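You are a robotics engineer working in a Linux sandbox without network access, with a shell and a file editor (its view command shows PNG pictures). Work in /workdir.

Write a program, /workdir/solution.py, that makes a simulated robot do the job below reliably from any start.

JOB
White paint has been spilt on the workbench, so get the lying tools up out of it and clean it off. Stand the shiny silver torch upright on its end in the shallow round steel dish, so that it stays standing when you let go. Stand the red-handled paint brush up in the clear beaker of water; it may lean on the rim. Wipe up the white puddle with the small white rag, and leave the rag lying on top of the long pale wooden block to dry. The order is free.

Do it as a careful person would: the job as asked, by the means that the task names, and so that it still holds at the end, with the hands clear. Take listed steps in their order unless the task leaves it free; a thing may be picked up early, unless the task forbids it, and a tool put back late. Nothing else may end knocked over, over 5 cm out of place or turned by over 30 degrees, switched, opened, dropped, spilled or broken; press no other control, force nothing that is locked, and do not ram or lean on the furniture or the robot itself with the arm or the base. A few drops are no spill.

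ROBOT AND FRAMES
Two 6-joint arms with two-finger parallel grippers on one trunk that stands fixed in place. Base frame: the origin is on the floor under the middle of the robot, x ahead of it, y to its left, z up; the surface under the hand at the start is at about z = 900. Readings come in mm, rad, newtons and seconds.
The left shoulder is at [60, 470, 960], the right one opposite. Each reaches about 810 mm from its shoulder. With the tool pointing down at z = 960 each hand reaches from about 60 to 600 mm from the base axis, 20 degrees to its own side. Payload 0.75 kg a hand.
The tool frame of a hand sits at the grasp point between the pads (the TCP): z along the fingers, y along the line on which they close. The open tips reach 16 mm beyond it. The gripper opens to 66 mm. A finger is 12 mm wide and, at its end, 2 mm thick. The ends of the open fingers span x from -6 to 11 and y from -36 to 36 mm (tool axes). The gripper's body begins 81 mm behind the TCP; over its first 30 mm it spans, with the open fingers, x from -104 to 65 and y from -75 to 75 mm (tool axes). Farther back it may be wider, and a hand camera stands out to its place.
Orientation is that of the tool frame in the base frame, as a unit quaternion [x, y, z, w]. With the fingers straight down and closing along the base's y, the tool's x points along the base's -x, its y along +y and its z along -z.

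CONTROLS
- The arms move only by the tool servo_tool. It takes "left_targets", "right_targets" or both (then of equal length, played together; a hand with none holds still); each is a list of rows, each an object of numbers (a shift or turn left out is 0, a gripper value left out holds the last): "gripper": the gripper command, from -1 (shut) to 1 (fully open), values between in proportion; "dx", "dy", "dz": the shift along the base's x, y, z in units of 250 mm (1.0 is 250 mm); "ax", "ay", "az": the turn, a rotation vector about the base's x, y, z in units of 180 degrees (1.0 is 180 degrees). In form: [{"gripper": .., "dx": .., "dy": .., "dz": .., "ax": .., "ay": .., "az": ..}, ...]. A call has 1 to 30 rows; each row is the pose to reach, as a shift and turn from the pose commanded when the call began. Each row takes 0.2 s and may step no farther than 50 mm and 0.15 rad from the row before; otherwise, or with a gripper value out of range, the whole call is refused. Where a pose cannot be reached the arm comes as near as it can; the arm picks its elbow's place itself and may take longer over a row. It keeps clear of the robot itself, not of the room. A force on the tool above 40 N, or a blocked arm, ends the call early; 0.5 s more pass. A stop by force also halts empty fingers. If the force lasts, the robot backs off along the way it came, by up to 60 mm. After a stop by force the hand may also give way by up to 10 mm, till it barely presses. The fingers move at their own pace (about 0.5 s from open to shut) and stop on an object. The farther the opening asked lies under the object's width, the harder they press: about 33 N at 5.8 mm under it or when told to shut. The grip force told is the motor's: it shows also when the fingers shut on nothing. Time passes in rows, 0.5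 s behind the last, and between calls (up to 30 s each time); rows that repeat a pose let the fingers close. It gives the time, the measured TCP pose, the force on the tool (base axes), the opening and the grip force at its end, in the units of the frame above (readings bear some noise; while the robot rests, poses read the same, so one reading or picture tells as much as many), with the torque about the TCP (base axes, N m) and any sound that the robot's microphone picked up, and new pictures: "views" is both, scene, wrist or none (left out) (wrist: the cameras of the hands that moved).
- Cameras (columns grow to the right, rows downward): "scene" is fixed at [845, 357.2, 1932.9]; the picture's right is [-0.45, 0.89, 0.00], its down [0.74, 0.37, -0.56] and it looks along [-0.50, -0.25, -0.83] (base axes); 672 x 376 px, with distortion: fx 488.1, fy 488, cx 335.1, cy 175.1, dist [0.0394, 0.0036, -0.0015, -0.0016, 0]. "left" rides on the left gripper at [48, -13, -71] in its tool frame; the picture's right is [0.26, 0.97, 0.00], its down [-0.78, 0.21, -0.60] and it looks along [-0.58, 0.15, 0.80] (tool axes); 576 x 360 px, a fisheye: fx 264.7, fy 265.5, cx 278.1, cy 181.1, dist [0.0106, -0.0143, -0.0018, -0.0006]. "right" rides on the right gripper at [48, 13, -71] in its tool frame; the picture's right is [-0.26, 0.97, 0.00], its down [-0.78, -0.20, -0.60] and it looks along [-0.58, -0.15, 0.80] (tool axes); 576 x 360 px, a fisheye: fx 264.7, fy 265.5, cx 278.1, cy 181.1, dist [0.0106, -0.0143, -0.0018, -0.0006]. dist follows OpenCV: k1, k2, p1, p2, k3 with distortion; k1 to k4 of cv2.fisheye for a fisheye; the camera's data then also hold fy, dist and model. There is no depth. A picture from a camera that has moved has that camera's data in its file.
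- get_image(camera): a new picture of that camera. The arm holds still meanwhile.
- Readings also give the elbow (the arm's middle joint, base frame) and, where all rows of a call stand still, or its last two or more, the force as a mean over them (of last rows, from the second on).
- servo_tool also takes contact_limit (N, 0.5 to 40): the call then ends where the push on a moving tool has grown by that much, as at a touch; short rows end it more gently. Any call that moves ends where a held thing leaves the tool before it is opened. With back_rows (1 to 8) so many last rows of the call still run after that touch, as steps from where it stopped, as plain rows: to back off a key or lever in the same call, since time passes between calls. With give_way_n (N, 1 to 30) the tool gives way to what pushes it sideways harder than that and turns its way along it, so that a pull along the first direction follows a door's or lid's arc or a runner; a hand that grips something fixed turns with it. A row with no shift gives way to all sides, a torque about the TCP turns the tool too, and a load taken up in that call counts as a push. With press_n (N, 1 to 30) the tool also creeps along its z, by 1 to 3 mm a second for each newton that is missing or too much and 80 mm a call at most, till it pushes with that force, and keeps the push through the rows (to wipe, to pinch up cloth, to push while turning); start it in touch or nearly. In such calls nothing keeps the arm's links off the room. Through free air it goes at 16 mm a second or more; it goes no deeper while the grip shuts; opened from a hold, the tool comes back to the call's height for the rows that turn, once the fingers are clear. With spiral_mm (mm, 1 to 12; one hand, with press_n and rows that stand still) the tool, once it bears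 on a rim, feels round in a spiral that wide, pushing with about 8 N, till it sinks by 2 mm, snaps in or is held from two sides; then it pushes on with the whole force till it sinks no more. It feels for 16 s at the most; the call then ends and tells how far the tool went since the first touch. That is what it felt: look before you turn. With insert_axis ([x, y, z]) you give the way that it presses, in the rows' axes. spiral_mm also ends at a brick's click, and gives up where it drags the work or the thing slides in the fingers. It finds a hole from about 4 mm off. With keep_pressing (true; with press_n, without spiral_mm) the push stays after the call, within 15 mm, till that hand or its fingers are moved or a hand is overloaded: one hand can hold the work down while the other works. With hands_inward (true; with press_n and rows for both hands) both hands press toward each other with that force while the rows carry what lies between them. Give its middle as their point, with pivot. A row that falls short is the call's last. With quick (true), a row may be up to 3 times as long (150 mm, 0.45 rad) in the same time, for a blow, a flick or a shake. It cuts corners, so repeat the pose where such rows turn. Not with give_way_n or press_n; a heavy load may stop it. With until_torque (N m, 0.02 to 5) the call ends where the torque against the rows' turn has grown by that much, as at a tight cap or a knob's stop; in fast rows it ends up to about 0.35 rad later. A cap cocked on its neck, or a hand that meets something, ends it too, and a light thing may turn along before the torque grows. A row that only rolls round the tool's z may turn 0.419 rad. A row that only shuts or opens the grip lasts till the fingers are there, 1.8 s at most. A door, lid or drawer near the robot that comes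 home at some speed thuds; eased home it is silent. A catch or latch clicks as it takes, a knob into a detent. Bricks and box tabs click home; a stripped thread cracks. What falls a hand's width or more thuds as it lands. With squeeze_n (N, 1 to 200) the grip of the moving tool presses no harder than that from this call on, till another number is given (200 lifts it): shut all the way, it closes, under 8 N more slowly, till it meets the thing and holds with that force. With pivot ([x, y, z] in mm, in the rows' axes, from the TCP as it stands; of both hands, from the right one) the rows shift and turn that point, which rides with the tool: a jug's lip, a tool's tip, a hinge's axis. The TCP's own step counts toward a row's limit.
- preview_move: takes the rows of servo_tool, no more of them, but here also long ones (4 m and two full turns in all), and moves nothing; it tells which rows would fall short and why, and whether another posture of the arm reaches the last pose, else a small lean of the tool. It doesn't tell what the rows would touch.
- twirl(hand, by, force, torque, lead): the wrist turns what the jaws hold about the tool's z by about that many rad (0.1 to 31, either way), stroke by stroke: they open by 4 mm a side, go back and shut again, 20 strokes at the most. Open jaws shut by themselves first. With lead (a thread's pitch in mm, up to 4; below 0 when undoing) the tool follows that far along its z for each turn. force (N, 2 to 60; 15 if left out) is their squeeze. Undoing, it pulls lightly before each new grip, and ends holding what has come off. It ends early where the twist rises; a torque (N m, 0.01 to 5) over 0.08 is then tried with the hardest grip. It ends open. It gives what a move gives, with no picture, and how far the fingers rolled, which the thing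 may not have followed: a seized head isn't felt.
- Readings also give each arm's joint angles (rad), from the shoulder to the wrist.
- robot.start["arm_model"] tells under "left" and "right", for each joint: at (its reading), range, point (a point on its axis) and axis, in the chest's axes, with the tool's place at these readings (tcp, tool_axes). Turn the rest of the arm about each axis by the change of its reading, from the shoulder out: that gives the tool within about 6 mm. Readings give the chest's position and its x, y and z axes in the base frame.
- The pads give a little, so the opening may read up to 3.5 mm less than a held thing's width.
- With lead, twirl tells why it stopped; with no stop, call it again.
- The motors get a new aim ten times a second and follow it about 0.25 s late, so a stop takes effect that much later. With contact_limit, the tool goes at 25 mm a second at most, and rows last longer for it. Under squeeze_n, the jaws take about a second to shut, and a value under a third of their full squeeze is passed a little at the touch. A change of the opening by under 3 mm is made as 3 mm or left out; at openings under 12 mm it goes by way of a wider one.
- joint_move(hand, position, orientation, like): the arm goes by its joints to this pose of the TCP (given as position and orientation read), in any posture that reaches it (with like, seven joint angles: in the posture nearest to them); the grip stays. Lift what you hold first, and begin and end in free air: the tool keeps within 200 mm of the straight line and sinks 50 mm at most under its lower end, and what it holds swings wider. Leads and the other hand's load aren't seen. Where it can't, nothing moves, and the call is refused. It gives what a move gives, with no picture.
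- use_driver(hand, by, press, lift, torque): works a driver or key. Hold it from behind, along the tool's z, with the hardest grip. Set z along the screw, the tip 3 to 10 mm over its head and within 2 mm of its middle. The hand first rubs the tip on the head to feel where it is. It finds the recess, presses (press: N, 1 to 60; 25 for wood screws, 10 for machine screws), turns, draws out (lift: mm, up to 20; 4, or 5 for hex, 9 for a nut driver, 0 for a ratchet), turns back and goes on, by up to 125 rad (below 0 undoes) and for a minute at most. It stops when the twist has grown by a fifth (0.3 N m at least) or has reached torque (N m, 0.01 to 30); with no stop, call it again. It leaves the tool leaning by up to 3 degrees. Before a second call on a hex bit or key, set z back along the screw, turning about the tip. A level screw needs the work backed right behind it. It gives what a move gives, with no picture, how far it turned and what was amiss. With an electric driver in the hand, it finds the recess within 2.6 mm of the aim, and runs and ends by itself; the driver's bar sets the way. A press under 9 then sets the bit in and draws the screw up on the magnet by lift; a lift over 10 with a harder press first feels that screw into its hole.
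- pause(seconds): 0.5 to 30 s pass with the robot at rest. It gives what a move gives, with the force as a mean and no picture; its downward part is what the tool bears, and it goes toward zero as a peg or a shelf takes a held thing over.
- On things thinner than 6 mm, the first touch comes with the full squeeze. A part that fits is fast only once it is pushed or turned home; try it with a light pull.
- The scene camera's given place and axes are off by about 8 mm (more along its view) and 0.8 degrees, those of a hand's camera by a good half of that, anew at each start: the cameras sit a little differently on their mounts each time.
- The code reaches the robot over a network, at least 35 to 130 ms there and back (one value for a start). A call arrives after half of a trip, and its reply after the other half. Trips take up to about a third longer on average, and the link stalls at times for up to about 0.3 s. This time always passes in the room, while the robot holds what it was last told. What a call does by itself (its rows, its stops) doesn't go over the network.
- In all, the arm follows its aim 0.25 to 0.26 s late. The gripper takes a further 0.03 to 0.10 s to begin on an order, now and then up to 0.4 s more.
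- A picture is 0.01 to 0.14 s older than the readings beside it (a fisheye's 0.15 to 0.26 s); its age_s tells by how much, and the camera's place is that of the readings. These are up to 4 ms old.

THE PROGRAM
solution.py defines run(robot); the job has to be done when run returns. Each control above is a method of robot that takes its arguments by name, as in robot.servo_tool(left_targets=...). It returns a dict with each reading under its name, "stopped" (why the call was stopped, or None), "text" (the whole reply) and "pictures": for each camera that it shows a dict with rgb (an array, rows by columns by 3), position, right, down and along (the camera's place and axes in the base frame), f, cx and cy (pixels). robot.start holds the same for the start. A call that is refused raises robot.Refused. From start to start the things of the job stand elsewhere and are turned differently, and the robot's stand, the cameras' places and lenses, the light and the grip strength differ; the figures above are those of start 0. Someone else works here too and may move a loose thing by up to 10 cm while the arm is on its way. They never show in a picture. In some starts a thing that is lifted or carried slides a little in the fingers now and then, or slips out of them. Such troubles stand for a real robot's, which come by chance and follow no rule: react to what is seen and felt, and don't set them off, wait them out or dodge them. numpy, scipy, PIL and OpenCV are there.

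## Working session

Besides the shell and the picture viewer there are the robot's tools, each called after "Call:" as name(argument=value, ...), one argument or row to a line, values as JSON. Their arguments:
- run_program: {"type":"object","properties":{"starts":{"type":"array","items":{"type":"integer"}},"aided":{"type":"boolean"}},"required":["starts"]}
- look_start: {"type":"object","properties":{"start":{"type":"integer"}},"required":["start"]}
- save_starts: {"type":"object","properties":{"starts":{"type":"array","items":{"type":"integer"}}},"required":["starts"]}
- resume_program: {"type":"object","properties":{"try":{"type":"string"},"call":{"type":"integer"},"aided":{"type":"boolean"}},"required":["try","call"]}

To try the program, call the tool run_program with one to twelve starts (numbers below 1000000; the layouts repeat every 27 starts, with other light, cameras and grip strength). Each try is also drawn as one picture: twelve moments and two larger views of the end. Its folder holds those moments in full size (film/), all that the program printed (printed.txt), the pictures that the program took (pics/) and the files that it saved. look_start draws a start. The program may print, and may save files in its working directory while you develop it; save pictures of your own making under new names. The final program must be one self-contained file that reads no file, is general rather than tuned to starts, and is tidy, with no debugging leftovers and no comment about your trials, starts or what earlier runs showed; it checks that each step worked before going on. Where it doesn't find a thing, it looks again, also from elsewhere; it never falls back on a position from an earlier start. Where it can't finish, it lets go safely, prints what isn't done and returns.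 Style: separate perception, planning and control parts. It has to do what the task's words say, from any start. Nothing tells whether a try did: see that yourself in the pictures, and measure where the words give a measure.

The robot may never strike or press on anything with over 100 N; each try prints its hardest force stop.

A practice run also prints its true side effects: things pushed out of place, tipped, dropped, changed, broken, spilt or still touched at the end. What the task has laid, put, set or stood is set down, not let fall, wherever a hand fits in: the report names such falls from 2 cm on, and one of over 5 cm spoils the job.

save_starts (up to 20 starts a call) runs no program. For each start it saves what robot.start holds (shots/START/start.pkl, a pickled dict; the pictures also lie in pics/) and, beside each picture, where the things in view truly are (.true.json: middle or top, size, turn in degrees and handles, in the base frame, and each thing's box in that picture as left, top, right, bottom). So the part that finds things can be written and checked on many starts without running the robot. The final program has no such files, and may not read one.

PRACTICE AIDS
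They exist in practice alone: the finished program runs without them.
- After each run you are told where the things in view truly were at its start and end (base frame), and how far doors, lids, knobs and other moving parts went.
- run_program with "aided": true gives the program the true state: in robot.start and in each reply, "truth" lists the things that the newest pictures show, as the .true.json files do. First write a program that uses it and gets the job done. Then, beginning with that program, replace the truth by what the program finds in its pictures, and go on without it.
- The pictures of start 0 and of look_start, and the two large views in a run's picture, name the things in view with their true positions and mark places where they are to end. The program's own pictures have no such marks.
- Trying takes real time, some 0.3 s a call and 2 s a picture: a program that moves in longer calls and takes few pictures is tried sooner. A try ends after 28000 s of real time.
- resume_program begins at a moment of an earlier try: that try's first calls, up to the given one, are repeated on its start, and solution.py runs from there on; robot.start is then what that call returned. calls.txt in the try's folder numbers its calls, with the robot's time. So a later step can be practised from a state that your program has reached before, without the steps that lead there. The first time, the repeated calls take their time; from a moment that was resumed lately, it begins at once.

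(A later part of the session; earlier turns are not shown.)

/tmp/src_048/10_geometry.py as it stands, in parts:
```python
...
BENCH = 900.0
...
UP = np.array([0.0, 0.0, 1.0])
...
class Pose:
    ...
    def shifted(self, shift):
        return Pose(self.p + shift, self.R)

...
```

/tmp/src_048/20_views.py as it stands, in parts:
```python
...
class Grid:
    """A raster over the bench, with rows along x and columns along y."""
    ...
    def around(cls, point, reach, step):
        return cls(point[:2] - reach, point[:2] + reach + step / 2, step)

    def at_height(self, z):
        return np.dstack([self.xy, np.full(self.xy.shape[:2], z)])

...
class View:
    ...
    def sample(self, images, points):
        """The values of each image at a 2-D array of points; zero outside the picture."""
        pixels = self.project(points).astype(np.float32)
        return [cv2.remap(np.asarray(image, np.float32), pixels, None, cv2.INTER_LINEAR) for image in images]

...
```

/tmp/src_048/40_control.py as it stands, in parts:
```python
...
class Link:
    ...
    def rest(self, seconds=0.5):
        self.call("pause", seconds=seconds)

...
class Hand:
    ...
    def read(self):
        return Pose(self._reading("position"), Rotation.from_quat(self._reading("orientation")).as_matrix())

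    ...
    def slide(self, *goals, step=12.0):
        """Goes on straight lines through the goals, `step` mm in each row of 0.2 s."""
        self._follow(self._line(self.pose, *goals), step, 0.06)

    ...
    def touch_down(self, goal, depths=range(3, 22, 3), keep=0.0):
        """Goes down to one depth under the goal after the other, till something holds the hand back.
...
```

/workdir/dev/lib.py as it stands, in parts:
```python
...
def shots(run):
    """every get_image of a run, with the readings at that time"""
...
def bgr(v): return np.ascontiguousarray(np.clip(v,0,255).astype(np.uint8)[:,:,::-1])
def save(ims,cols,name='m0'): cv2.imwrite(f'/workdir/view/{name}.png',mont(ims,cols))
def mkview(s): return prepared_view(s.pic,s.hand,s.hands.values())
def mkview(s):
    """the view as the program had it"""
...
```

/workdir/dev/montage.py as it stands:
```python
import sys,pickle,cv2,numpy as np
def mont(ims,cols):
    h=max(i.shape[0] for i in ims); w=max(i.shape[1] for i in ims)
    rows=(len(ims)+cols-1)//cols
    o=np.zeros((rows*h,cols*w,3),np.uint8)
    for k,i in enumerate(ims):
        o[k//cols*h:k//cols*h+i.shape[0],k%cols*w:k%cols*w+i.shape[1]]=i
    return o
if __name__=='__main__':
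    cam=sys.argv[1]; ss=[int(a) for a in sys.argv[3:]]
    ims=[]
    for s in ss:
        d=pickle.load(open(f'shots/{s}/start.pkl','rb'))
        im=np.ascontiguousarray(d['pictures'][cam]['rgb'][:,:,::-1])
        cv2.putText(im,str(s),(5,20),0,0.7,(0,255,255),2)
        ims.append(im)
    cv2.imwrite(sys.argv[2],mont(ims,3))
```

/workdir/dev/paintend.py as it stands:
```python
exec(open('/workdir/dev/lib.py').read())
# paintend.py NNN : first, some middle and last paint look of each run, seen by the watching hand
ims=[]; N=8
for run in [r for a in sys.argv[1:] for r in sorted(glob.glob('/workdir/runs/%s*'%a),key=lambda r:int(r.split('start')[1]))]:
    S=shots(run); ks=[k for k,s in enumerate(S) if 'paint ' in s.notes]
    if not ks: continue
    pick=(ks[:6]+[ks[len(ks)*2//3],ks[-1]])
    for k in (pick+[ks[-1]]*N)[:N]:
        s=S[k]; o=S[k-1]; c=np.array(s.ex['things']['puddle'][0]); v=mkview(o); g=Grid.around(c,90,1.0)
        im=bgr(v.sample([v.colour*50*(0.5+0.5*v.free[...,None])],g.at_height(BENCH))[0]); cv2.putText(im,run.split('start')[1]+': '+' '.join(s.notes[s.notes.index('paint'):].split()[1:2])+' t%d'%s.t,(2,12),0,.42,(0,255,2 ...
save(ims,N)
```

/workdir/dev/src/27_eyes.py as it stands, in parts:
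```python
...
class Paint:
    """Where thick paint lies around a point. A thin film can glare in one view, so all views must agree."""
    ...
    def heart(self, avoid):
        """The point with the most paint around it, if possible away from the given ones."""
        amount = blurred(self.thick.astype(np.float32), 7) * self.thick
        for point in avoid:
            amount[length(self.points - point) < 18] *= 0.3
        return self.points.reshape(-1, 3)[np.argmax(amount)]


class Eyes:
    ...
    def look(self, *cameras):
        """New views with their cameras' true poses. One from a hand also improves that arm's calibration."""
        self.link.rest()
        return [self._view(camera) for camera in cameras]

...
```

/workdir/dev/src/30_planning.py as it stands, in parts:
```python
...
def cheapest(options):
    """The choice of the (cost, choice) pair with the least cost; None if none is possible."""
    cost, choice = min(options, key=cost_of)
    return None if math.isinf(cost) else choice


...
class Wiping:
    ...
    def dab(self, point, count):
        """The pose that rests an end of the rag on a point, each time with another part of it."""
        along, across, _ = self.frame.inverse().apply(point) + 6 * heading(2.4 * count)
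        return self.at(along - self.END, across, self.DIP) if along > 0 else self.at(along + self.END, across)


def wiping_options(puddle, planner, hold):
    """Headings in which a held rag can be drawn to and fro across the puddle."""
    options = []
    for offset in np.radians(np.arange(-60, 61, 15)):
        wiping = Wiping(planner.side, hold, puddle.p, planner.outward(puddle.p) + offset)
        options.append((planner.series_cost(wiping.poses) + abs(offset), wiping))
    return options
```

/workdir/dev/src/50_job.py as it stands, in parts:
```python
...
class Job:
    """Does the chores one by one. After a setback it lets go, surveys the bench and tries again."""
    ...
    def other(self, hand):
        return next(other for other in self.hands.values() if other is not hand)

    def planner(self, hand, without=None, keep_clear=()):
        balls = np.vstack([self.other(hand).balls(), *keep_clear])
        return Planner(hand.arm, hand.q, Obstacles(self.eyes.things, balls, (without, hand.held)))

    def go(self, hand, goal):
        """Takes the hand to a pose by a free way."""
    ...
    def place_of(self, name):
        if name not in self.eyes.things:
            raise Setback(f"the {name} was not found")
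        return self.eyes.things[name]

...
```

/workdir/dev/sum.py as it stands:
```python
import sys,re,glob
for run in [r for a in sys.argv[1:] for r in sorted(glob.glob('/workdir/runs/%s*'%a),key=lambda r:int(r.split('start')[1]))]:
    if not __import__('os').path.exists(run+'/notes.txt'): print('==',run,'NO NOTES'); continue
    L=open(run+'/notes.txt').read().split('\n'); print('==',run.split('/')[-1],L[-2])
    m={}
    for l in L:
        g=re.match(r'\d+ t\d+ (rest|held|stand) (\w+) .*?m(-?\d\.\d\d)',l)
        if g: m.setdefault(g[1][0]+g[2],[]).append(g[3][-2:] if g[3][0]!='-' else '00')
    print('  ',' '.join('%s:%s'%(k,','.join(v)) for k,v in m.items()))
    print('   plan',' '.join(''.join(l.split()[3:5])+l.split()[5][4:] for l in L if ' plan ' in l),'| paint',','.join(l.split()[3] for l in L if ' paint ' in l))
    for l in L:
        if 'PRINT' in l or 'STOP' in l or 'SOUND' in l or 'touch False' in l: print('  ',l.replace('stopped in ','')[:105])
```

```bash
cd /workdir; python dev/sum.py 045 046 047 048 051 | grep -E "^==|paint" | sed 's/.*| paint/   paint/' | cut -c1-200; python dev/paintend.py 046
```

```text
== 045_start43 433 t899 END cpu 78 mem 403
   paint 4489,4660,3872,2806,2014,1361,1127,994,866,846,776,936,979,1033
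   433 t899 PRINT The rag took no more paint: 23% of the puddle's area is left.
== 045_start54 460 t950 END cpu 47 mem 394
   paint 4252,3951,1926,1332,1048,878,850,810,747,758,700,704,752,738
   460 t950 PRINT The rag took no more paint: 17% of the puddle's area is left.
== 045_start55 613 t1251 END cpu 87 mem 424
   paint 4190,4545,3848,2898,2034,1658,1294,956,752,650,670,608,616,598,578,569,720,680
   613 t1251 PRINT The rag took no more paint: 16% of the puddle's area is left.
== 045_start57 400 t867 END cpu 43 mem 402
   paint 4126,3992,3488,2349,1343,936,855,803,662,770,585,740,650,567
   400 t867 PRINT The rag took no more paint: 14% of the puddle's area is left.
== 045_start58 446 t959 END cpu 41 mem 409
   paint 4259,5130,3922,3060,2599,2241,1696,1188,956,704,677,634,454,425,398,346,387,362,443
   446 t959 PRINT The rag took no more paint: 10% of the puddle's area is left.
== 045_start59 330 t828 END cpu 35 mem 372
   paint 4410,4318,2869,1656,920,686,623,526,425,374,310,333,317,313
   330 t828 PRINT The rag took no more paint: 7% of the puddle's area is left.
== 046_start60 370 t890 END cpu 35 mem 380
   paint 4216,3303,1888,1190,979,778,500,441,439,396,387,394,295,245,248,277,297
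   370 t890 PRINT The rag took no more paint: 7% of the puddle's area is left.
== 046_start61 407 t1011 END cpu 36 mem 391
   paint 4277,3436,2565,1798,1377,1112,886,706,673,664,648,536,488,594,533,450,464,608,542
   407 t1011 PRINT The rag took no more paint: 13% of the puddle's area is left.
== 046_start62 421 t1080 END cpu 38 mem 401
   paint 4345,3092,1847,1244,1010,900,806,677,648,614,580,536,457,448,380,436,340,320,369,331
   421 t1080 PRINT The rag took no more paint: 8% of the puddle's area is left.
== 046_start63 313 t720 END cpu 35 mem 386
   paint 3989,3046,1552,940,655,646,639,569,590,538,574,626,533
   313 t720 PRINT The rag took no more paint: 13% of the puddle's area is left.
== 046_start64 352 t858 END cpu 35 mem 389
   paint 4226,4043,2124,1573,909,610,441,286,182,144,83,65,50,70,63,68
   352 t858 PRINT The rag took no more paint: 2% of the puddle's area is left.
== 046_start65 407 t884 END cpu 34 mem 385
   paint 4437,4030,2061,2009,1555,1112,868,788,801,713,758,695,686,731,752,724
   407 t884 PRINT The rag took no more paint: 16% of the puddle's area is left.
== 047_start66 287 t552 END cpu 29 mem 366
   paint 4198,4896,2718,1570,907,716,803,722,713
   287 t552 PRINT The rag took no more paint: 17% of the puddle's area is left.
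== 047_start67 364 t911 END cpu 30 mem 379
   paint 4228,3524,1847,1323,1048,866,673,601,608,511,484,472,405,457,515,502
   364 t911 PRINT The rag took no more paint: 12% of the puddle's area is left.
== 047_start68 337 t728 END cpu 29 mem 363
   paint 4349,3454,1370,664,522,502,504,450,378,340,378,331,362
   337 t728 PRINT The rag took no more paint: 8% of the puddle's area is left.
== 047_start69 395 t782 END cpu 52 mem 421
   paint 4174,3656,1616,1148,808,565,414,335,450,423,378
   395 t782 PRINT The rag took no more paint: 9% of the puddle's area is left.
== 047_start70 397 t1024 END cpu 31 mem 376
   paint 4165,2720,1336,898,767,664,650,518,601,479,410,443,371,223,236,238,180,178,180,178
   397 t1024 PRINT The rag took no more paint: 4% of the puddle's area is left.
== 047_start71 519 t727 END cpu 56 mem 438
   paint 4320,4509,3380,3308,3004
== 048_start71 515 t984 END cpu 170 mem 445
   paint 4304,2297,974,511,430,443,524,515
   515 t984 PRINT The rag took no more paint: 12% of the puddle's area is left.
== 048_start72 373 t868 END cpu 30 mem 371
   paint 4178,4334,3078,1678,1066,860,698,596,389,349,356,290,284,243,250,252,259
   373 t868 PRINT The rag took no more paint: 6% of the puddle's area is left.
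== 048_start73 367 t846 END cpu 28 mem 369
   paint 4313,3528,1996,1343,1051,900,900,832,740,650,585,551,488,592,630,605
   367 t846 PRINT The rag took no more paint: 14% of the puddle's area is left.
== 048_start74 485 t1054 END cpu 135 mem 453
   paint 4455,3946,1768,1004,796,560,360,304,266,243,364,414
   485 t1054 PRINT The rag took no more paint: 9% of the puddle's area is left.
== 048_start75 327 t708 END cpu 30 mem 366
   paint 4439,3274,1588,1060,932,740,716,716,675,666,668,680
   327 t708 PRINT The rag took no more paint: 15% of the puddle's area is left.
== 048_start76 329 t779 END cpu 29 mem 362
   paint 4306,3852,1843,1240,927,765,497,385,387,405,356,358,385,331
   329 t779 PRINT The rag took no more paint: 8% of the puddle's area is left.
== 051_start77 377 t865 END cpu 40 mem 379
   paint 4347,2801,1240,970,706,614,502,490,367,369,324,317,227,225,272,252
   377 t865 PRINT The rag took no more paint: 6% of the puddle's area is left.
== 051_start78 376 t890 END cpu 36 mem 375
   paint 4300,2992,1724,1186,986,884,626,576,540,479,454,416,268,371,356,371
   376 t890 PRINT The rag took no more paint: 9% of the puddle's area is left.
== 051_start79 359 t853 END cpu 38 mem 379
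   paint 4259,3015,2264,1532,1208,965,936,862,799,767,734,724,680,749,691,704
   359 t853 PRINT The rag took no more paint: 17% of the puddle's area is left.
== 051_start80 369 t794 END cpu 40 mem 377
   paint 4522,3760,2981,2596,1334,1080,1046,1055,972,853,943,794,878,934,889
   369 t794 PRINT The rag took no more paint: 20% of the puddle's area is left.
== 051_start81 389 t856 END cpu 41 mem 399
   paint 4376,3490,2968,1584,1136,979,819,749,706,684,569,524,576,608,666
   389 t856 PRINT The rag took no more paint: 15% of the puddle's area is left.
== 051_start82 335 t686 END cpu 48 mem 368
   paint 4156,2689,1177,608,466,342,315,371,418,434
   335 t686 PRINT The rag took no more paint: 10% of the puddle's area is left.
```

View /workdir/view/m0.png

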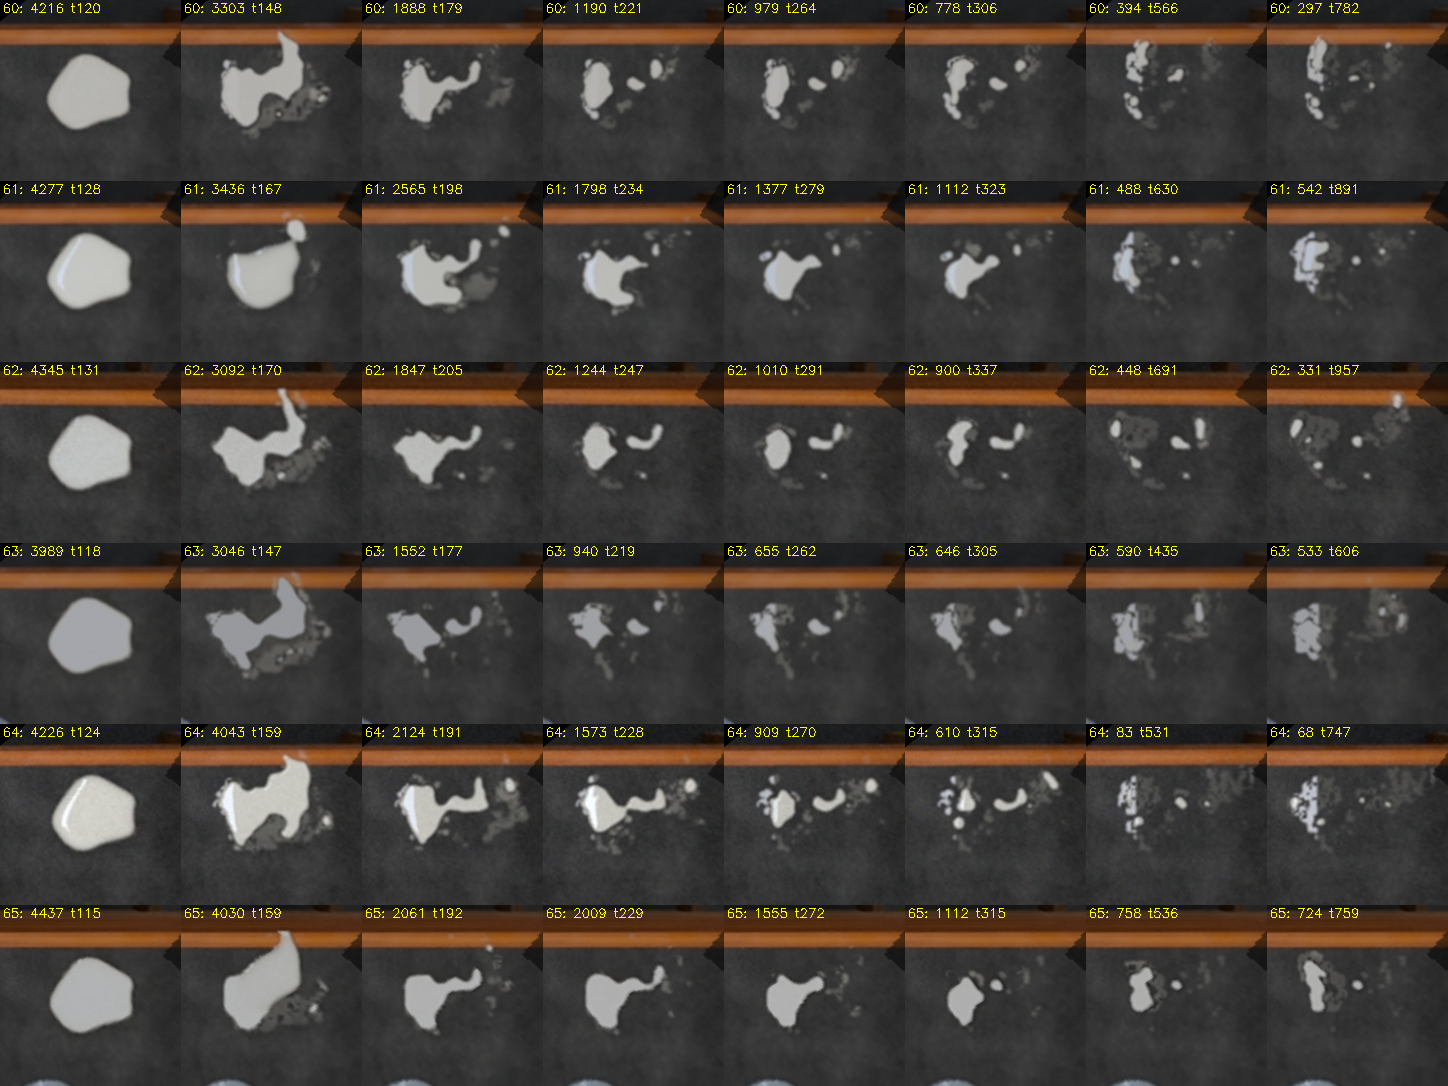

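```bash
cd /workdir; cat dev/paintlate.py; cat dev/lib.py; cat dev/src/40_control.py
```

```text
exec(open('/workdir/dev/lib.py').read())
# paintlate.py NNN : the last 10 paint looks of each run, seen by the watching hand
ims=[]; N=10
for run in [r for a in sys.argv[1:] for r in sorted(glob.glob('/workdir/runs/%s*'%a),key=lambda r:int(r.split('start')[1]))]:
    S=shots(run); ks=[k for k,s in enumerate(S) if 'paint ' in s.notes]
    if not ks: continue
    for k in ([ks[0]]*N+ks)[-N:]:
        s=S[k]; o=S[k-1]; c=np.array(s.ex['things']['puddle'][0]); v=mkview(o); g=Grid.around(c,80,1.0)
        im=bgr(v.sample([v.colour*50*(0.5+0.5*v.free[...,None])],g.at_height(BENCH))[0]); cv2.putText(im,run.split('start')[1]+': '+' '.join(s.notes[s.notes.index('paint'):].split()[1:2])+' t%d'%s.t,(2,12),0,.42,(0,255,255)); ims.append(im)
save(ims,N)
import sys,time,glob,pickle,json; sys.path.insert(0,'/workdir/dev')
from montage import mont
for f in sorted(glob.glob('/workdir/dev/src/*.py')): exec(compile(open(f).read(),f,'exec'))
np.set_printoptions(precision=1,suppress=True,linewidth=200)
NAMES={'torch':'torch','steel parts dish':'dish','paint brush':'brush','water beaker':'beaker','white rag':'rag','maple offcut':'block'}
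class Shot: pass
class FakeLink:
    def __init__(s,r): s.readings=r
def shots(run):
    """every get_image of a run, with the readings at that time"""
    log=pickle.load(open(run+'/log.pkl','rb')); st={}; out=[]; T={}
    for i,(n,k,r,ex) in enumerate(log):
        st={**st,**{a:b for a,b in r.items() if a not in('pictures','truth')}}
        for t in r.get('truth') or []:
            if t['name'] in NAMES: T={**T,NAMES[t['name']]:t}
        if n!='get_image': continue
        s=Shot(); s.i=i+1; s.cam=k['camera']; s.pic=r['pictures'][s.cam]; s.hands={h:Hand(FakeLink(st),h) for h in SIDES}; s.hand=s.hands.get(s.cam)
        s.ex=ex; s.truth=T; s.seen=[NAMES[t['name']] for t in r.get('truth') or [] if t['name'] in NAMES]; s.notes=' '.join(ex.get('notes',[])); s.t=st['clock']; out.append(s)
    return out
def bgr(v): return np.ascontiguousarray(np.clip(v,0,255).astype(np.uint8)[:,:,::-1])
def save(ims,cols,name='m0'): cv2.imwrite(f'/workdir/view/{name}.png',mont(ims,cols))
def mkview(s): return prepared_view(s.pic,s.hand,s.hands.values())
def mkview(s):
    """the view as the program had it"""
    v=View(s.pic)
    for h in SIDES: s.hands[h].arm.unknowns=s.ex['unknowns'][h]
    if s.hand is not None:
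        v.mount_on(s.hand.side,s.hand.q,s.hand.read); v.hide_fingers(s.hand.read,s.hand.gap); v.carry_to(Pose(*s.ex['pose'])@v.mount.inverse())
    else: v.pose=Pose(*s.ex['pose'])
    for h in s.hands.values():
        if h.side in s.ex.get('holds',{}): n,p,R=s.ex['holds'][h.side]; h.held,h.hold=n,Pose(p,R)
        v.hide_balls(moved_balls(h.pose,h.load) if h is s.hand else h.balls()+(0,0,0,8))
    v.balance(); return v
DOWN=rot_y(math.pi/2)
def draw(img,view,shape,P,col=(0,255,0),k=1):
    eye=P.inverse().apply(view.pose.p)[None]
    if shape.edge_weight:
        a,b,sh=shape._outline(eye)
        for u in view.project(P.apply(a[0][sh[0]])): cv2.circle(img,(int((u[0]+.5)*k),int((u[1]+.5)*k)),1,col,-1)
    for t,w,pts in shape.patches:
        for u in view.project(P.apply(pts)): cv2.circle(img,(int((u[0]+.5)*k),int((u[1]+.5)*k)),1,(255,0,0) if w>0 else (255,0,255),-1)
def crop(view,shape,P,half=100,size=340,extra=()):
    u=view.project(P.p); r=half*view.focal[0]/length(P.p-view.pose.p); k=size/2/r
    M=np.array([[k,0,size/2-k*u[0]],[0,k,size/2-k*u[1]]]); im=cv2.warpAffine(bgr(view.rgb*(0.6+0.4*view.free[...,None])),M,(size,size),flags=cv2.INTER_CUBIC)
    for shp,Q,col in ((shape,P,(0,255,0)),)+tuple(extra):
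        eye=Q.inverse().apply(view.pose.p)[None]
        if shp.edge_weight:
            a,b,sh=shp._outline(eye); pts=a[0][sh[0]]
        else: pts=np.vstack([p for _,_,p in shp.patches])
        for w in view.project(Q.apply(pts)): cv2.circle(im,tuple(int(round(x)) for x in M@(*w,1)),1,col,-1)
    return im
def survey_views(run):
    """scene + hand views of the first survey, adjusted like the program does"""
    S=shots(run)[:5]; vs=[]
    for s in S:
        s.ex=dict(s.ex); vs.append(mkview(s))
    BenchMap(vs); return S,vs


# ======================================================================================
# Control
# ======================================================================================

class Setback(Exception):
    """A step did not go as planned; the job looks again and decides anew."""


class Link:
    """The robot's controls, with the newest readings kept."""

    def __init__(self, robot):
        self.robot, self.readings = robot, dict(robot.start)

    def call(self, control, **arguments):
        try:
            reply = getattr(self.robot, control)(**arguments)
        except self.robot.Refused as refusal:
            raise Setback(f"the robot refused a call: {refusal}") from refusal
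        self.readings.update(reply)
        return reply

    def rest(self, seconds=0.5):
        self.call("pause", seconds=seconds)

    def picture(self, camera):
        return self.call("get_image", camera=camera)["pictures"][camera]


def spaced(side, way, step, turn):
    """Joint angles along a way, so close that the tool goes `step` or turns `turn` between them."""
    poses = [arm_shape(side, q)[2] for q in way]
    marks = np.cumsum([0] + [max(a.distance_to(b) / step, a.angle_to(b) / turn, np.abs(change).max() / 0.15, 1e-6)
                             for a, b, change in zip(poses, poses[1:], np.diff(way, axis=0))])
    places = np.linspace(0, marks[-1], math.ceil(marks[-1]) + 1)
    return np.column_stack([np.interp(places, marks, joint) for joint in np.transpose(way)])


EMPTY_GAP = 3.0
GRIPPED_WIDTHS = {"torch": (22, 33), "brush": (15, 55), "rag": (EMPTY_GAP, 20)}


class Hand:
    """One arm with its gripper. Its methods take true poses.

    A joint does not move until its command leads it by some play, so the commands lead by as much.
    """

    ROWS_PER_CALL = 24

    def __init__(self, link, side):
        self.link, self.side, self.arm = link, side, Calibration(side)
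        self.lead = np.zeros(6)
        # The held thing's name, and its pose in the tool frame: now, and as it was gripped.
        self.held = self.hold = self.first_hold = None

    def _reading(self, name):
        return np.array(self.link.readings[f"{self.side}_{name}"], float)

    @property
    def q(self):
        return np.delete(self._reading("joint angles"), 2) * JOINT_SIGNS[self.side]

    @property
    def read(self):
        return Pose(self._reading("position"), Rotation.from_quat(self._reading("orientation")).as_matrix())

    @property
    def pose(self):
        return self.arm.tool(self.q)

    @property
    def gap(self):
        return float(self._reading("finger_gap"))

    @property
    def laden(self):
        return bool(self.held) and self.gap > EMPTY_GAP

    @property
    def load(self):
        """Balls that enclose the held thing, in the tool frame."""
        return moved_balls(self.hold, THING_BALLS[self.held]) if self.held else np.zeros((0, 4))

    def balls(self):
        return np.vstack([self.arm.balls(self.q), moved_balls(self.pose, self.load)])

    def grips(self, name):
        """Tells whether the shut fingers stand as far apart as this thing is wide."""
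        least, most = GRIPPED_WIDTHS[name]
        return least < self.gap < most

    def _servo(self, rows, **options):
        """Plays rows, and tells whether they were stopped."""
        gripped = self.held and self.grips(self.held)
        stopped = self.link.call("servo_tool", **{f"{self.side}_targets": rows}, **options)["stopped"] or ""
        if stopped:
            self.lead = np.zeros(6)
        if gripped and ("left the tool" in stopped or not self.grips(self.held)):
            self.link.rest(1.0)
            raise Setback(f"the {self.held} slipped in the fingers")
        return bool(stopped)

    def _play_at(self, q):
        reach = length((arm_shape(self.side, q)[1] - SHOULDERS[self.side])[:2])
        return np.array([0.002, 0.004 + 3.5e-5 * reach, 0.009, 0.005, 0.006, 0.003])

    def _send(self, way, **options):
        """Sends a way in joint angles as one call; its first entry stands for the present command."""
        first_lead, commands = self.lead, [arm_shape(self.side, way[0])[2]]
        for before, q in zip(way, way[1:]):
            play = self._play_at(q)
            self.lead = np.clip(self.lead + 10 * (q - before), -play, play)
            last, command = commands[-1], arm_shape(self.side, q + self.lead - first_lead)[2]
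            parts = math.ceil(max(last.distance_to(command) / 47, last.angle_to(command) / 0.14, 1))
            commands += [last.toward(command, (part + 1) / parts) for part in range(parts)]
        units = np.repeat((250, math.pi), 3)
        return self._servo([dict(zip(("dx", "dy", "dz", "ax", "ay", "az"), (commands[0].offset_to(c) / units).tolist()))
                            for c in commands[1:31]], **options)

    def _follow(self, way, step, turn):
        """Follows a way in joint angles. Joint friction alone can cause a stop, so only a second one counts."""
        last_stop = None
        while len(way):
            way = spaced(self.side, np.vstack([self.q, way]), step, turn)
            rows = math.ceil((len(way) - 1) / math.ceil((len(way) - 1) / self.ROWS_PER_CALL))
            if not self._send(way[:rows + 1]):
                way = way[rows + 1:]
            elif last_stop is not None and np.abs(self.q - last_stop).max() < 0.06:
                raise Setback(f"the {self.side} arm is blocked")
            else:
                last_stop = self.q
                nearest = np.argmin(length(way[:rows + 1] - self.q))
                way = way[min(nearest + 1, len(way) - 1):]

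    def _line(self, *poses):
        """The joint angles along straight lines through the poses, without the first."""
        way = [self.arm.joints(a.toward(b, share)) for a, b in zip(poses, poses[1:])
               for share in np.linspace(0, 1, math.ceil(a.distance_to(b) / 10 + a.angle_to(b) / 0.1) + 2)[1:]]
        if any(q is None for q in way) or np.abs(np.diff([self.q] + way, axis=0)).max() > 0.8:
            raise Setback(f"the {self.side} arm cannot follow the line")
        return np.array(way)

    def travel(self, way, gently=False):
        self._follow(way[1:], *((22, 0.08) if gently else (34, 0.11)))

    def slide(self, *goals, step=12.0):
        """Goes on straight lines through the goals, `step` mm in each row of 0.2 s."""
        self._follow(self._line(self.pose, *goals), step, 0.06)

    def settle(self, goal, within=2.5):
        """Goes to the goal and works off what the soft joints leave over."""
        for _ in range(3):
            if self.pose.distance_to(goal) < within and self.pose.angle_to(goal) < 0.02:
                break
            self.slide(goal)

    def rub(self, *poses, step=4.0):
        """Moves the command along lines through the poses, taking no notice of where the hand is held back.

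        The first pose stands for the present command. Tells whether a force stopped the move.
        """
        way = spaced(self.side, np.vstack([self.arm.joints(poses[0]), self._line(*poses)]), step, 0.04)
        return any(self._send(way[start:start + self.ROWS_PER_CALL + 1])
                   for start in range(0, len(way) - 1, self.ROWS_PER_CALL))

    def touch_down(self, goal, depths=range(3, 22, 3), keep=0.0):
        """Goes down to one depth under the goal after the other, till something holds the hand back.

        It then eases off till the command lies no more than `keep` under the hand. Tells whether it touched.
        """
        self.settle(goal.shifted((15 - depths[0]) * UP), within=2)
        command = self.pose
        for depth in depths:
            before, command = command, goal.shifted(-depth * UP)
            if self.rub(before, command, step=3):
                return True
            held_back = self.pose.p[2] - command.p[2]
            if held_back > keep + 1.5:
                self.rub(command, command.shifted((held_back - keep) * UP))
            if held_back > 2.5:
                return True
        return False

    def grip(self, gap=0.0, squeeze=200):
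        """Moves the fingers toward an opening, with no more than so many newtons, and waits for them."""
        for _ in range(3):
            if not self._servo([{"gripper": 2 * gap / FULL_GAP - 1}] * 2, squeeze_n=squeeze):
                break

    def note_hold(self, name, hold):
        self.held, self.hold, self.first_hold = name, hold, hold

    def release(self, gap=FULL_GAP):
        self.note_hold(None, None)
        self.grip(gap)
```

```bash
cd /workdir; cat > dev/paintall.py <<'E'
exec(open('/workdir/dev/lib.py').read())
# paintall.py RUN... : every paint look of the runs, seen by the watching hand, contrast stretched
ims=[]; N=10
for a in sys.argv[1:]:
    run=glob.glob('/workdir/runs/%s'%a)[0]
    S=shots(run); ks=[k for k,s in enumerate(S) if 'paint ' in s.notes]
    for k in ks:
        s=S[k]; o=S[k-1]; c=np.array(s.ex['things']['puddle'][0]); v=mkview(o); g=Grid.around(c,80,1.0)
        a_=v.sample([v.colour*50*(0.5+0.5*v.free[...,None])],g.at_height(BENCH))[0]
        a_=255*np.clip((a_-25)/190,0,1)**0.6
        im=bgr(a_); cv2.putText(im,run.split('start')[1]+': '+' '.join(s.notes[s.notes.index('paint'):].split()[1:2])+' t%d'%s.t,(2,12),0,.42,(0,255,255)); ims.append(im)
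    while len(ims)%N: ims.append(ims[-1]*0)
save(ims,N)
E
python dev/paintall.py 045_start43 047_start70 046_start64 051_start80
```

```text
(no output)
```

View /workdir/view/m0.png

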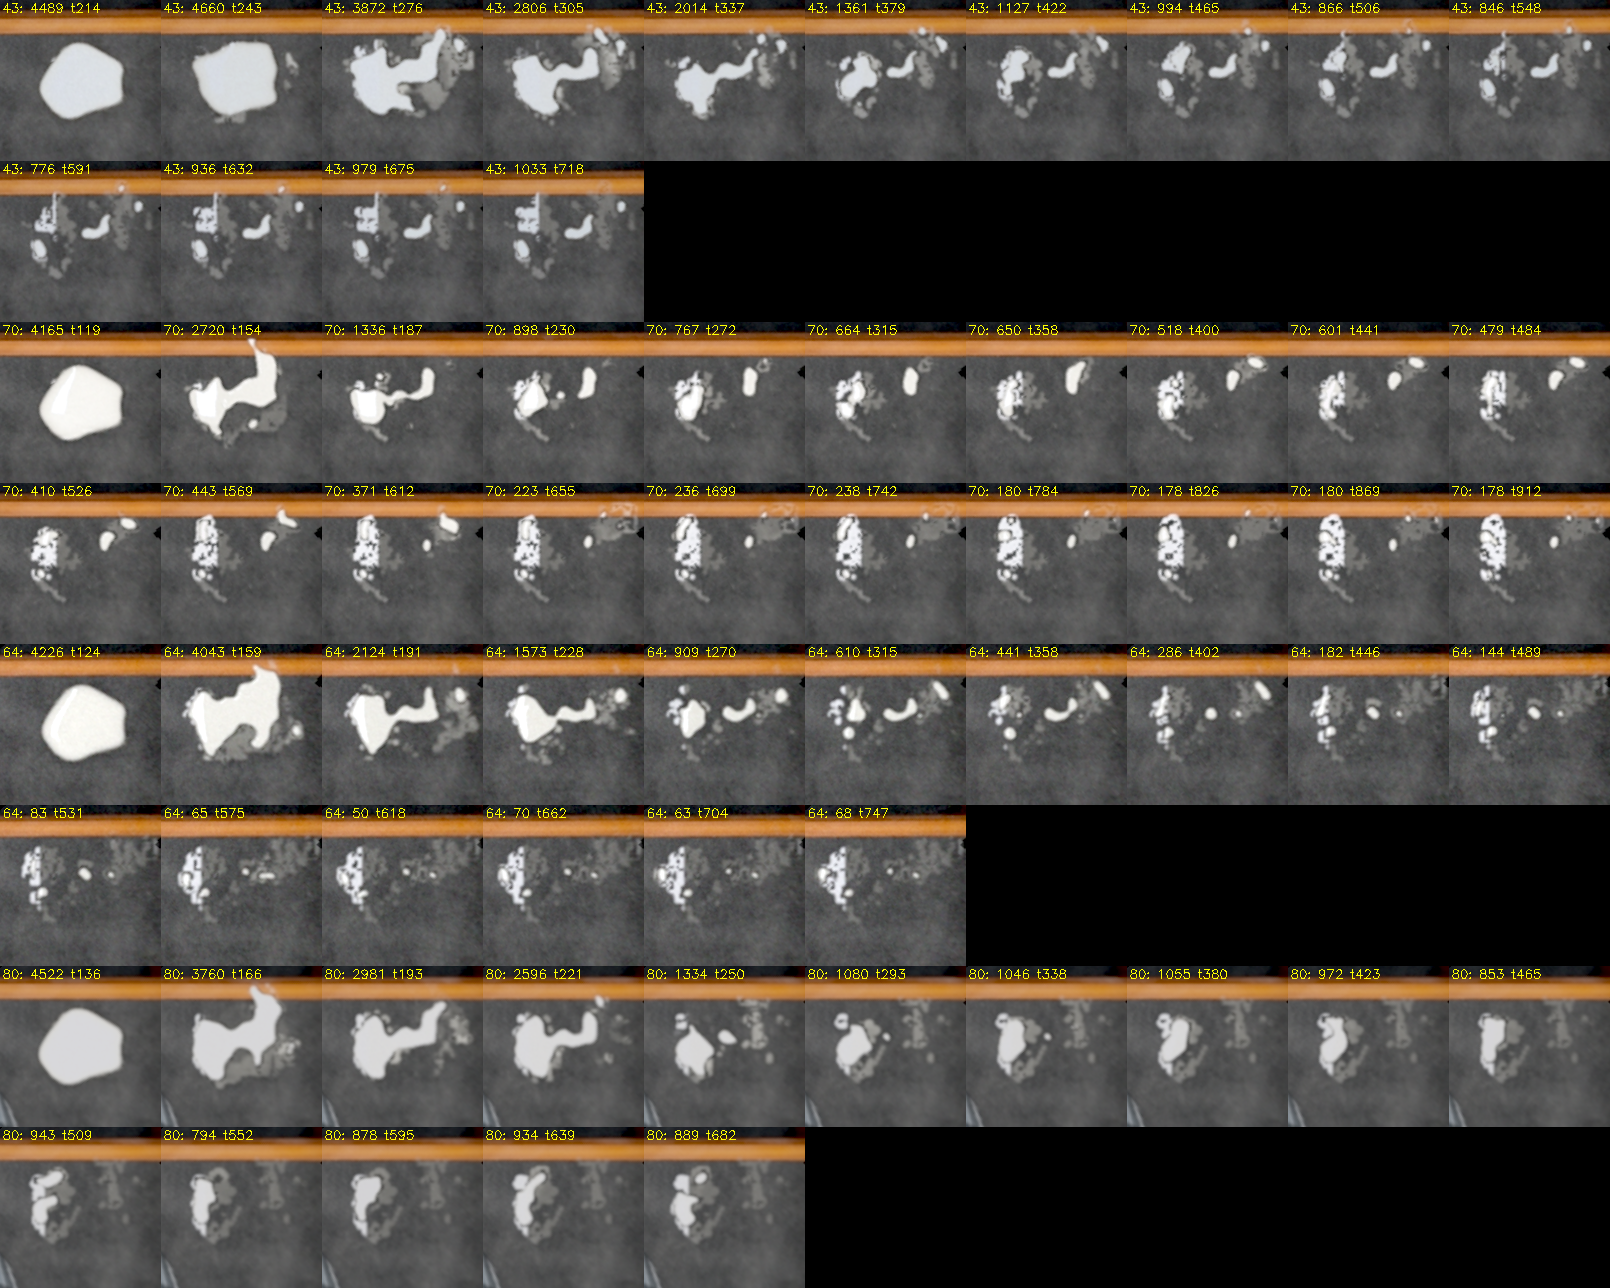

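```bash
cd /workdir; cat dev/build.sh; cat dev/exp/short.py; cat dev/devtail.py; sed -n '/^class Paint/,/^class Eyes/p' dev/src/27_eyes.py
```

```text
#!/bin/bash
# build.sh final | dev [extra.py]
cd /workdir
if [ "$1" = final ]; then cat dev/src/*.py > solution.py; else cat dev/src/*.py dev/devtail.py $2 > solution.py; fi
python -c "import ast;ast.parse(open('solution.py').read())"; python -m pyflakes solution.py 2>/dev/null

WIPING_ROUNDS = 2


# ---- development only ----
import pickle, traceback, time
np.set_printoptions(precision=1, suppress=True, linewidth=200)
NAMES = {'torch': 'torch', 'steel parts dish': 'dish', 'paint brush': 'brush', 'water beaker': 'beaker', 'white rag': 'rag', 'maple offcut': 'block'}
class DEV:
    lines = []; log = []; job = None; truth = {}
    @staticmethod
    def take(reply):
        t = reply.get('truth')
        if isinstance(t, dict): t = t.get('things', [])
        for th in t or []:
            if th['name'] in NAMES: DEV.truth[NAMES[th['name']]] = th
    @staticmethod
    def note(text):
        DEV.lines.append('%d t%.0f %s' % (len(DEV.log), DEV.job.link.readings['clock'], text))
        DEV.log[-1][3].setdefault('notes', []).append(text)
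    @staticmethod
    def state(hand, goal=None):
        o = ' %s' % hand.side[0]
        if goal is not None: o += ' err%s%s' % (hand.pose.p - goal.p, np.degrees(turn_vector(hand.pose.R @ goal.R.T)))
        return o + ' F%s g%.1f/%.1f' % (hand._reading('wrist_force').round().astype(int), hand.gap, hand._reading('gripper_force'))
    @staticmethod
    def versus(name, P):
        th = DEV.truth.get(name); o = ' at%s y%.0f t%.0f' % (P.p.round().astype(int), math.degrees(P.yaw), math.degrees(math.asin(np.clip(-P.R[2, 0], -1, 1))))
        return o if th is None else o + ' d%s ty%s tt%s' % ((P.p - th['centre']).round().astype(int), th.get('yaw'), th.get('tilt'))
def wrap(owner, name, after):
    old = owner[name] if isinstance(owner, dict) else getattr(owner, name)
    def new(*a, **k):
        r = old(*a, **k); after(r, *a, **k); return r
    owner.__setitem__(name, new) if isinstance(owner, dict) else setattr(owner, name, new)
def logged_call(r, self, control, **k):
    DEV.log.append((control, k, r, {})); DEV.take(r)
    if r.get('stopped') and 'as much as was asked' not in r['stopped']: DEV.note('STOP ' + r['stopped'][:110])
    if 'sound' in r and r['sound']: DEV.note('SOUND %s' % str(r['sound'])[:80])
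wrap(Link, 'call', logged_call)
def logged_view(v, self, camera):
    DEV.log[-1][3].update(pose=(v.pose.p, v.pose.R), inliers=getattr(v, 'inliers', None), unknowns={s: h.arm.unknowns for s, h in self.hands.items()},
                          holds={s: (h.held, h.hold.p, h.hold.R) for s, h in self.hands.items() if h.held}, things={n: (P.p, P.R) for n, P in self.things.items()})
    if hasattr(v, 'offset') and (v.inliers < 45 or np.abs(v.offset[:3]).max() > 5): DEV.note('reg %s %s%s n%d' % (camera, v.offset[:3].round().astype(int), np.degrees(v.offset[3:]), v.inliers))
wrap(Eyes, '_view', logged_view)
def logged_init(r, self, robot): DEV.job = self; DEV.log.append(('start', {}, robot.start, {})); DEV.take(robot.start)
wrap(Job, '__init__', logged_init)
wrap(globals(), 'find_resting', lambda r, name, shape, views, area, resting, avoid=(): DEV.note('rest %s n%d l%.0f m%.2f%s' % (name, len(area.xy), resting.p[2] - RESTING[name].p[2], r[1], DEV.versus(name, r[0]))))
wrap(globals(), 'find_standing', lambda r, name, views, vessel: DEV.note('stand %s m%.2f%s' % (name, r[1], DEV.versus(name, r[0]))))
wrap(globals(), 'find_held', lambda r, name, view, tool, hold: DEV.note('held %s m%.2f ch%s%s%s' % (name, r[1], r[0].p - hold.p, np.degrees(hold.offset_to(r[0])[3:]), DEV.versus(name, tool @ r[0]))))
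wrap(globals(), 'plan_grasp', lambda r, planner, name, thing, sequels: r[1] is not None and DEV.note('plan %s %s cost%.1f along%.0f tilt%.2f' % (name, planner.side, r[0], r[1].hold.inverse().p[0], math.asin(r[1].hold.R[2, 0]))))
wrap(Hand, 'touch_down', lambda r, self, goal, *a, **k: DEV.note('touch %s%s' % (r, DEV.state(self, goal))))
wrap(Hand, 'grip', lambda r, self, gap=0, squeeze=0: DEV.note('grip %s z%.1f%s' % (gap, self.pose.p[2] - tip_depth(self.pose), DEV.state(self))))
wrap(Paint, '__init__', lambda r, self, views, centre: DEV.note('paint %.0f at%s%s' % (self.area, self.heart([])[:2].round().astype(int), DEV.state(DEV.job.hands['left']))))
def print(*a):
    __import__('builtins').print(*a); DEV.note('PRINT ' + ' '.join(map(str, a)))
_run = run
def run(robot):
    t0 = time.process_time()
    try: _run(robot)
    except ZeroDivisionError: pass
    except Exception: print(traceback.format_exc())
    finally:
        DEV.note('END cpu %.0f mem %d' % (time.process_time() - t0, __import__('resource').getrusage(0).ru_maxrss // 1024))
        pickle.dump(DEV.log, open('log.pkl', 'wb')); open('notes.txt', 'w').write('\n'.join(DEV.lines) + '\n')
wrap(Eyes, 'confirm_close', lambda r, self, name, view: DEV.note('close %s %s%s' % (name, r, DEV.versus(name, self.things[name]))))
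class Paint:
    """Where thick paint lies around a point. A thin film can glare in one view, so all views must agree."""

    REACH, STEP = 70.0, 1.5

    def __init__(self, views, centre):
        self.points = Grid.around(centre, self.REACH, self.STEP).at_height(BENCH)
        near = length(self.points - on_bench(centre)) < self.REACH
        seen, bare = np.zeros((2, *near.shape), bool)
        for view in views:
            shade, free = view.sample([view.colour.min(axis=2), view.free], self.points)
            free = near & (free > 0.99)
            white = max(np.max(blurred(shade * free, 1.5)), 2.2)
            seen |= free
            bare |= free & (shade < 1 + 0.55 * (white - 1))
        self.thick = grown(grown(seen & ~bare, -1), 1)
        self.in_sight = seen[near].mean() > 0.75
        self.area = self.thick.sum() * self.STEP ** 2

    def heart(self, avoid):
        """The point with the most paint around it, if possible away from the given ones."""
        amount = blurred(self.thick.astype(np.float32), 7) * self.thick
        for point in avoid:
            amount[length(self.points - point) < 18] *= 0.3
        return self.points.reshape(-1, 3)[np.argmax(amount)]


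class Eyes:
```

```bash
cd /workdir; cat > dev/exp/longsoak.py <<'E'

WIPING_ROUNDS = 10
_wipe = Job.wipe
def long_wipe(self, hand):
    _wipe(self, hand)
    puddle, cameras = self.place_of("puddle"), (self.other(hand).side, "scene")
    wiping = cheapest(wiping_options(puddle, self.planner(hand), hand.hold))
    dabbed = []
    for count in range(9):
        self.go(hand, wiping.aside)
        paint = Paint(self.eyes.look(*cameras), puddle.p)
        if count == 8: break
        dabbed = dabbed[-1:] + [paint.heart(avoid=dabbed[-1:])]
        pose = wiping.dab(dabbed[-1], count)
        self.go(hand, pose.shifted(40 * UP))
        hand.touch_down(pose, keep=1)
        for _ in range(12 if count % 2 == 0 else 1): self.link.rest(30)
        hand.slide(hand.pose.shifted(45 * UP))
    1 / 0
Job.wipe = long_wipe
E
dev/build.sh dev dev/exp/longsoak.py
```

```text
(no output)
```

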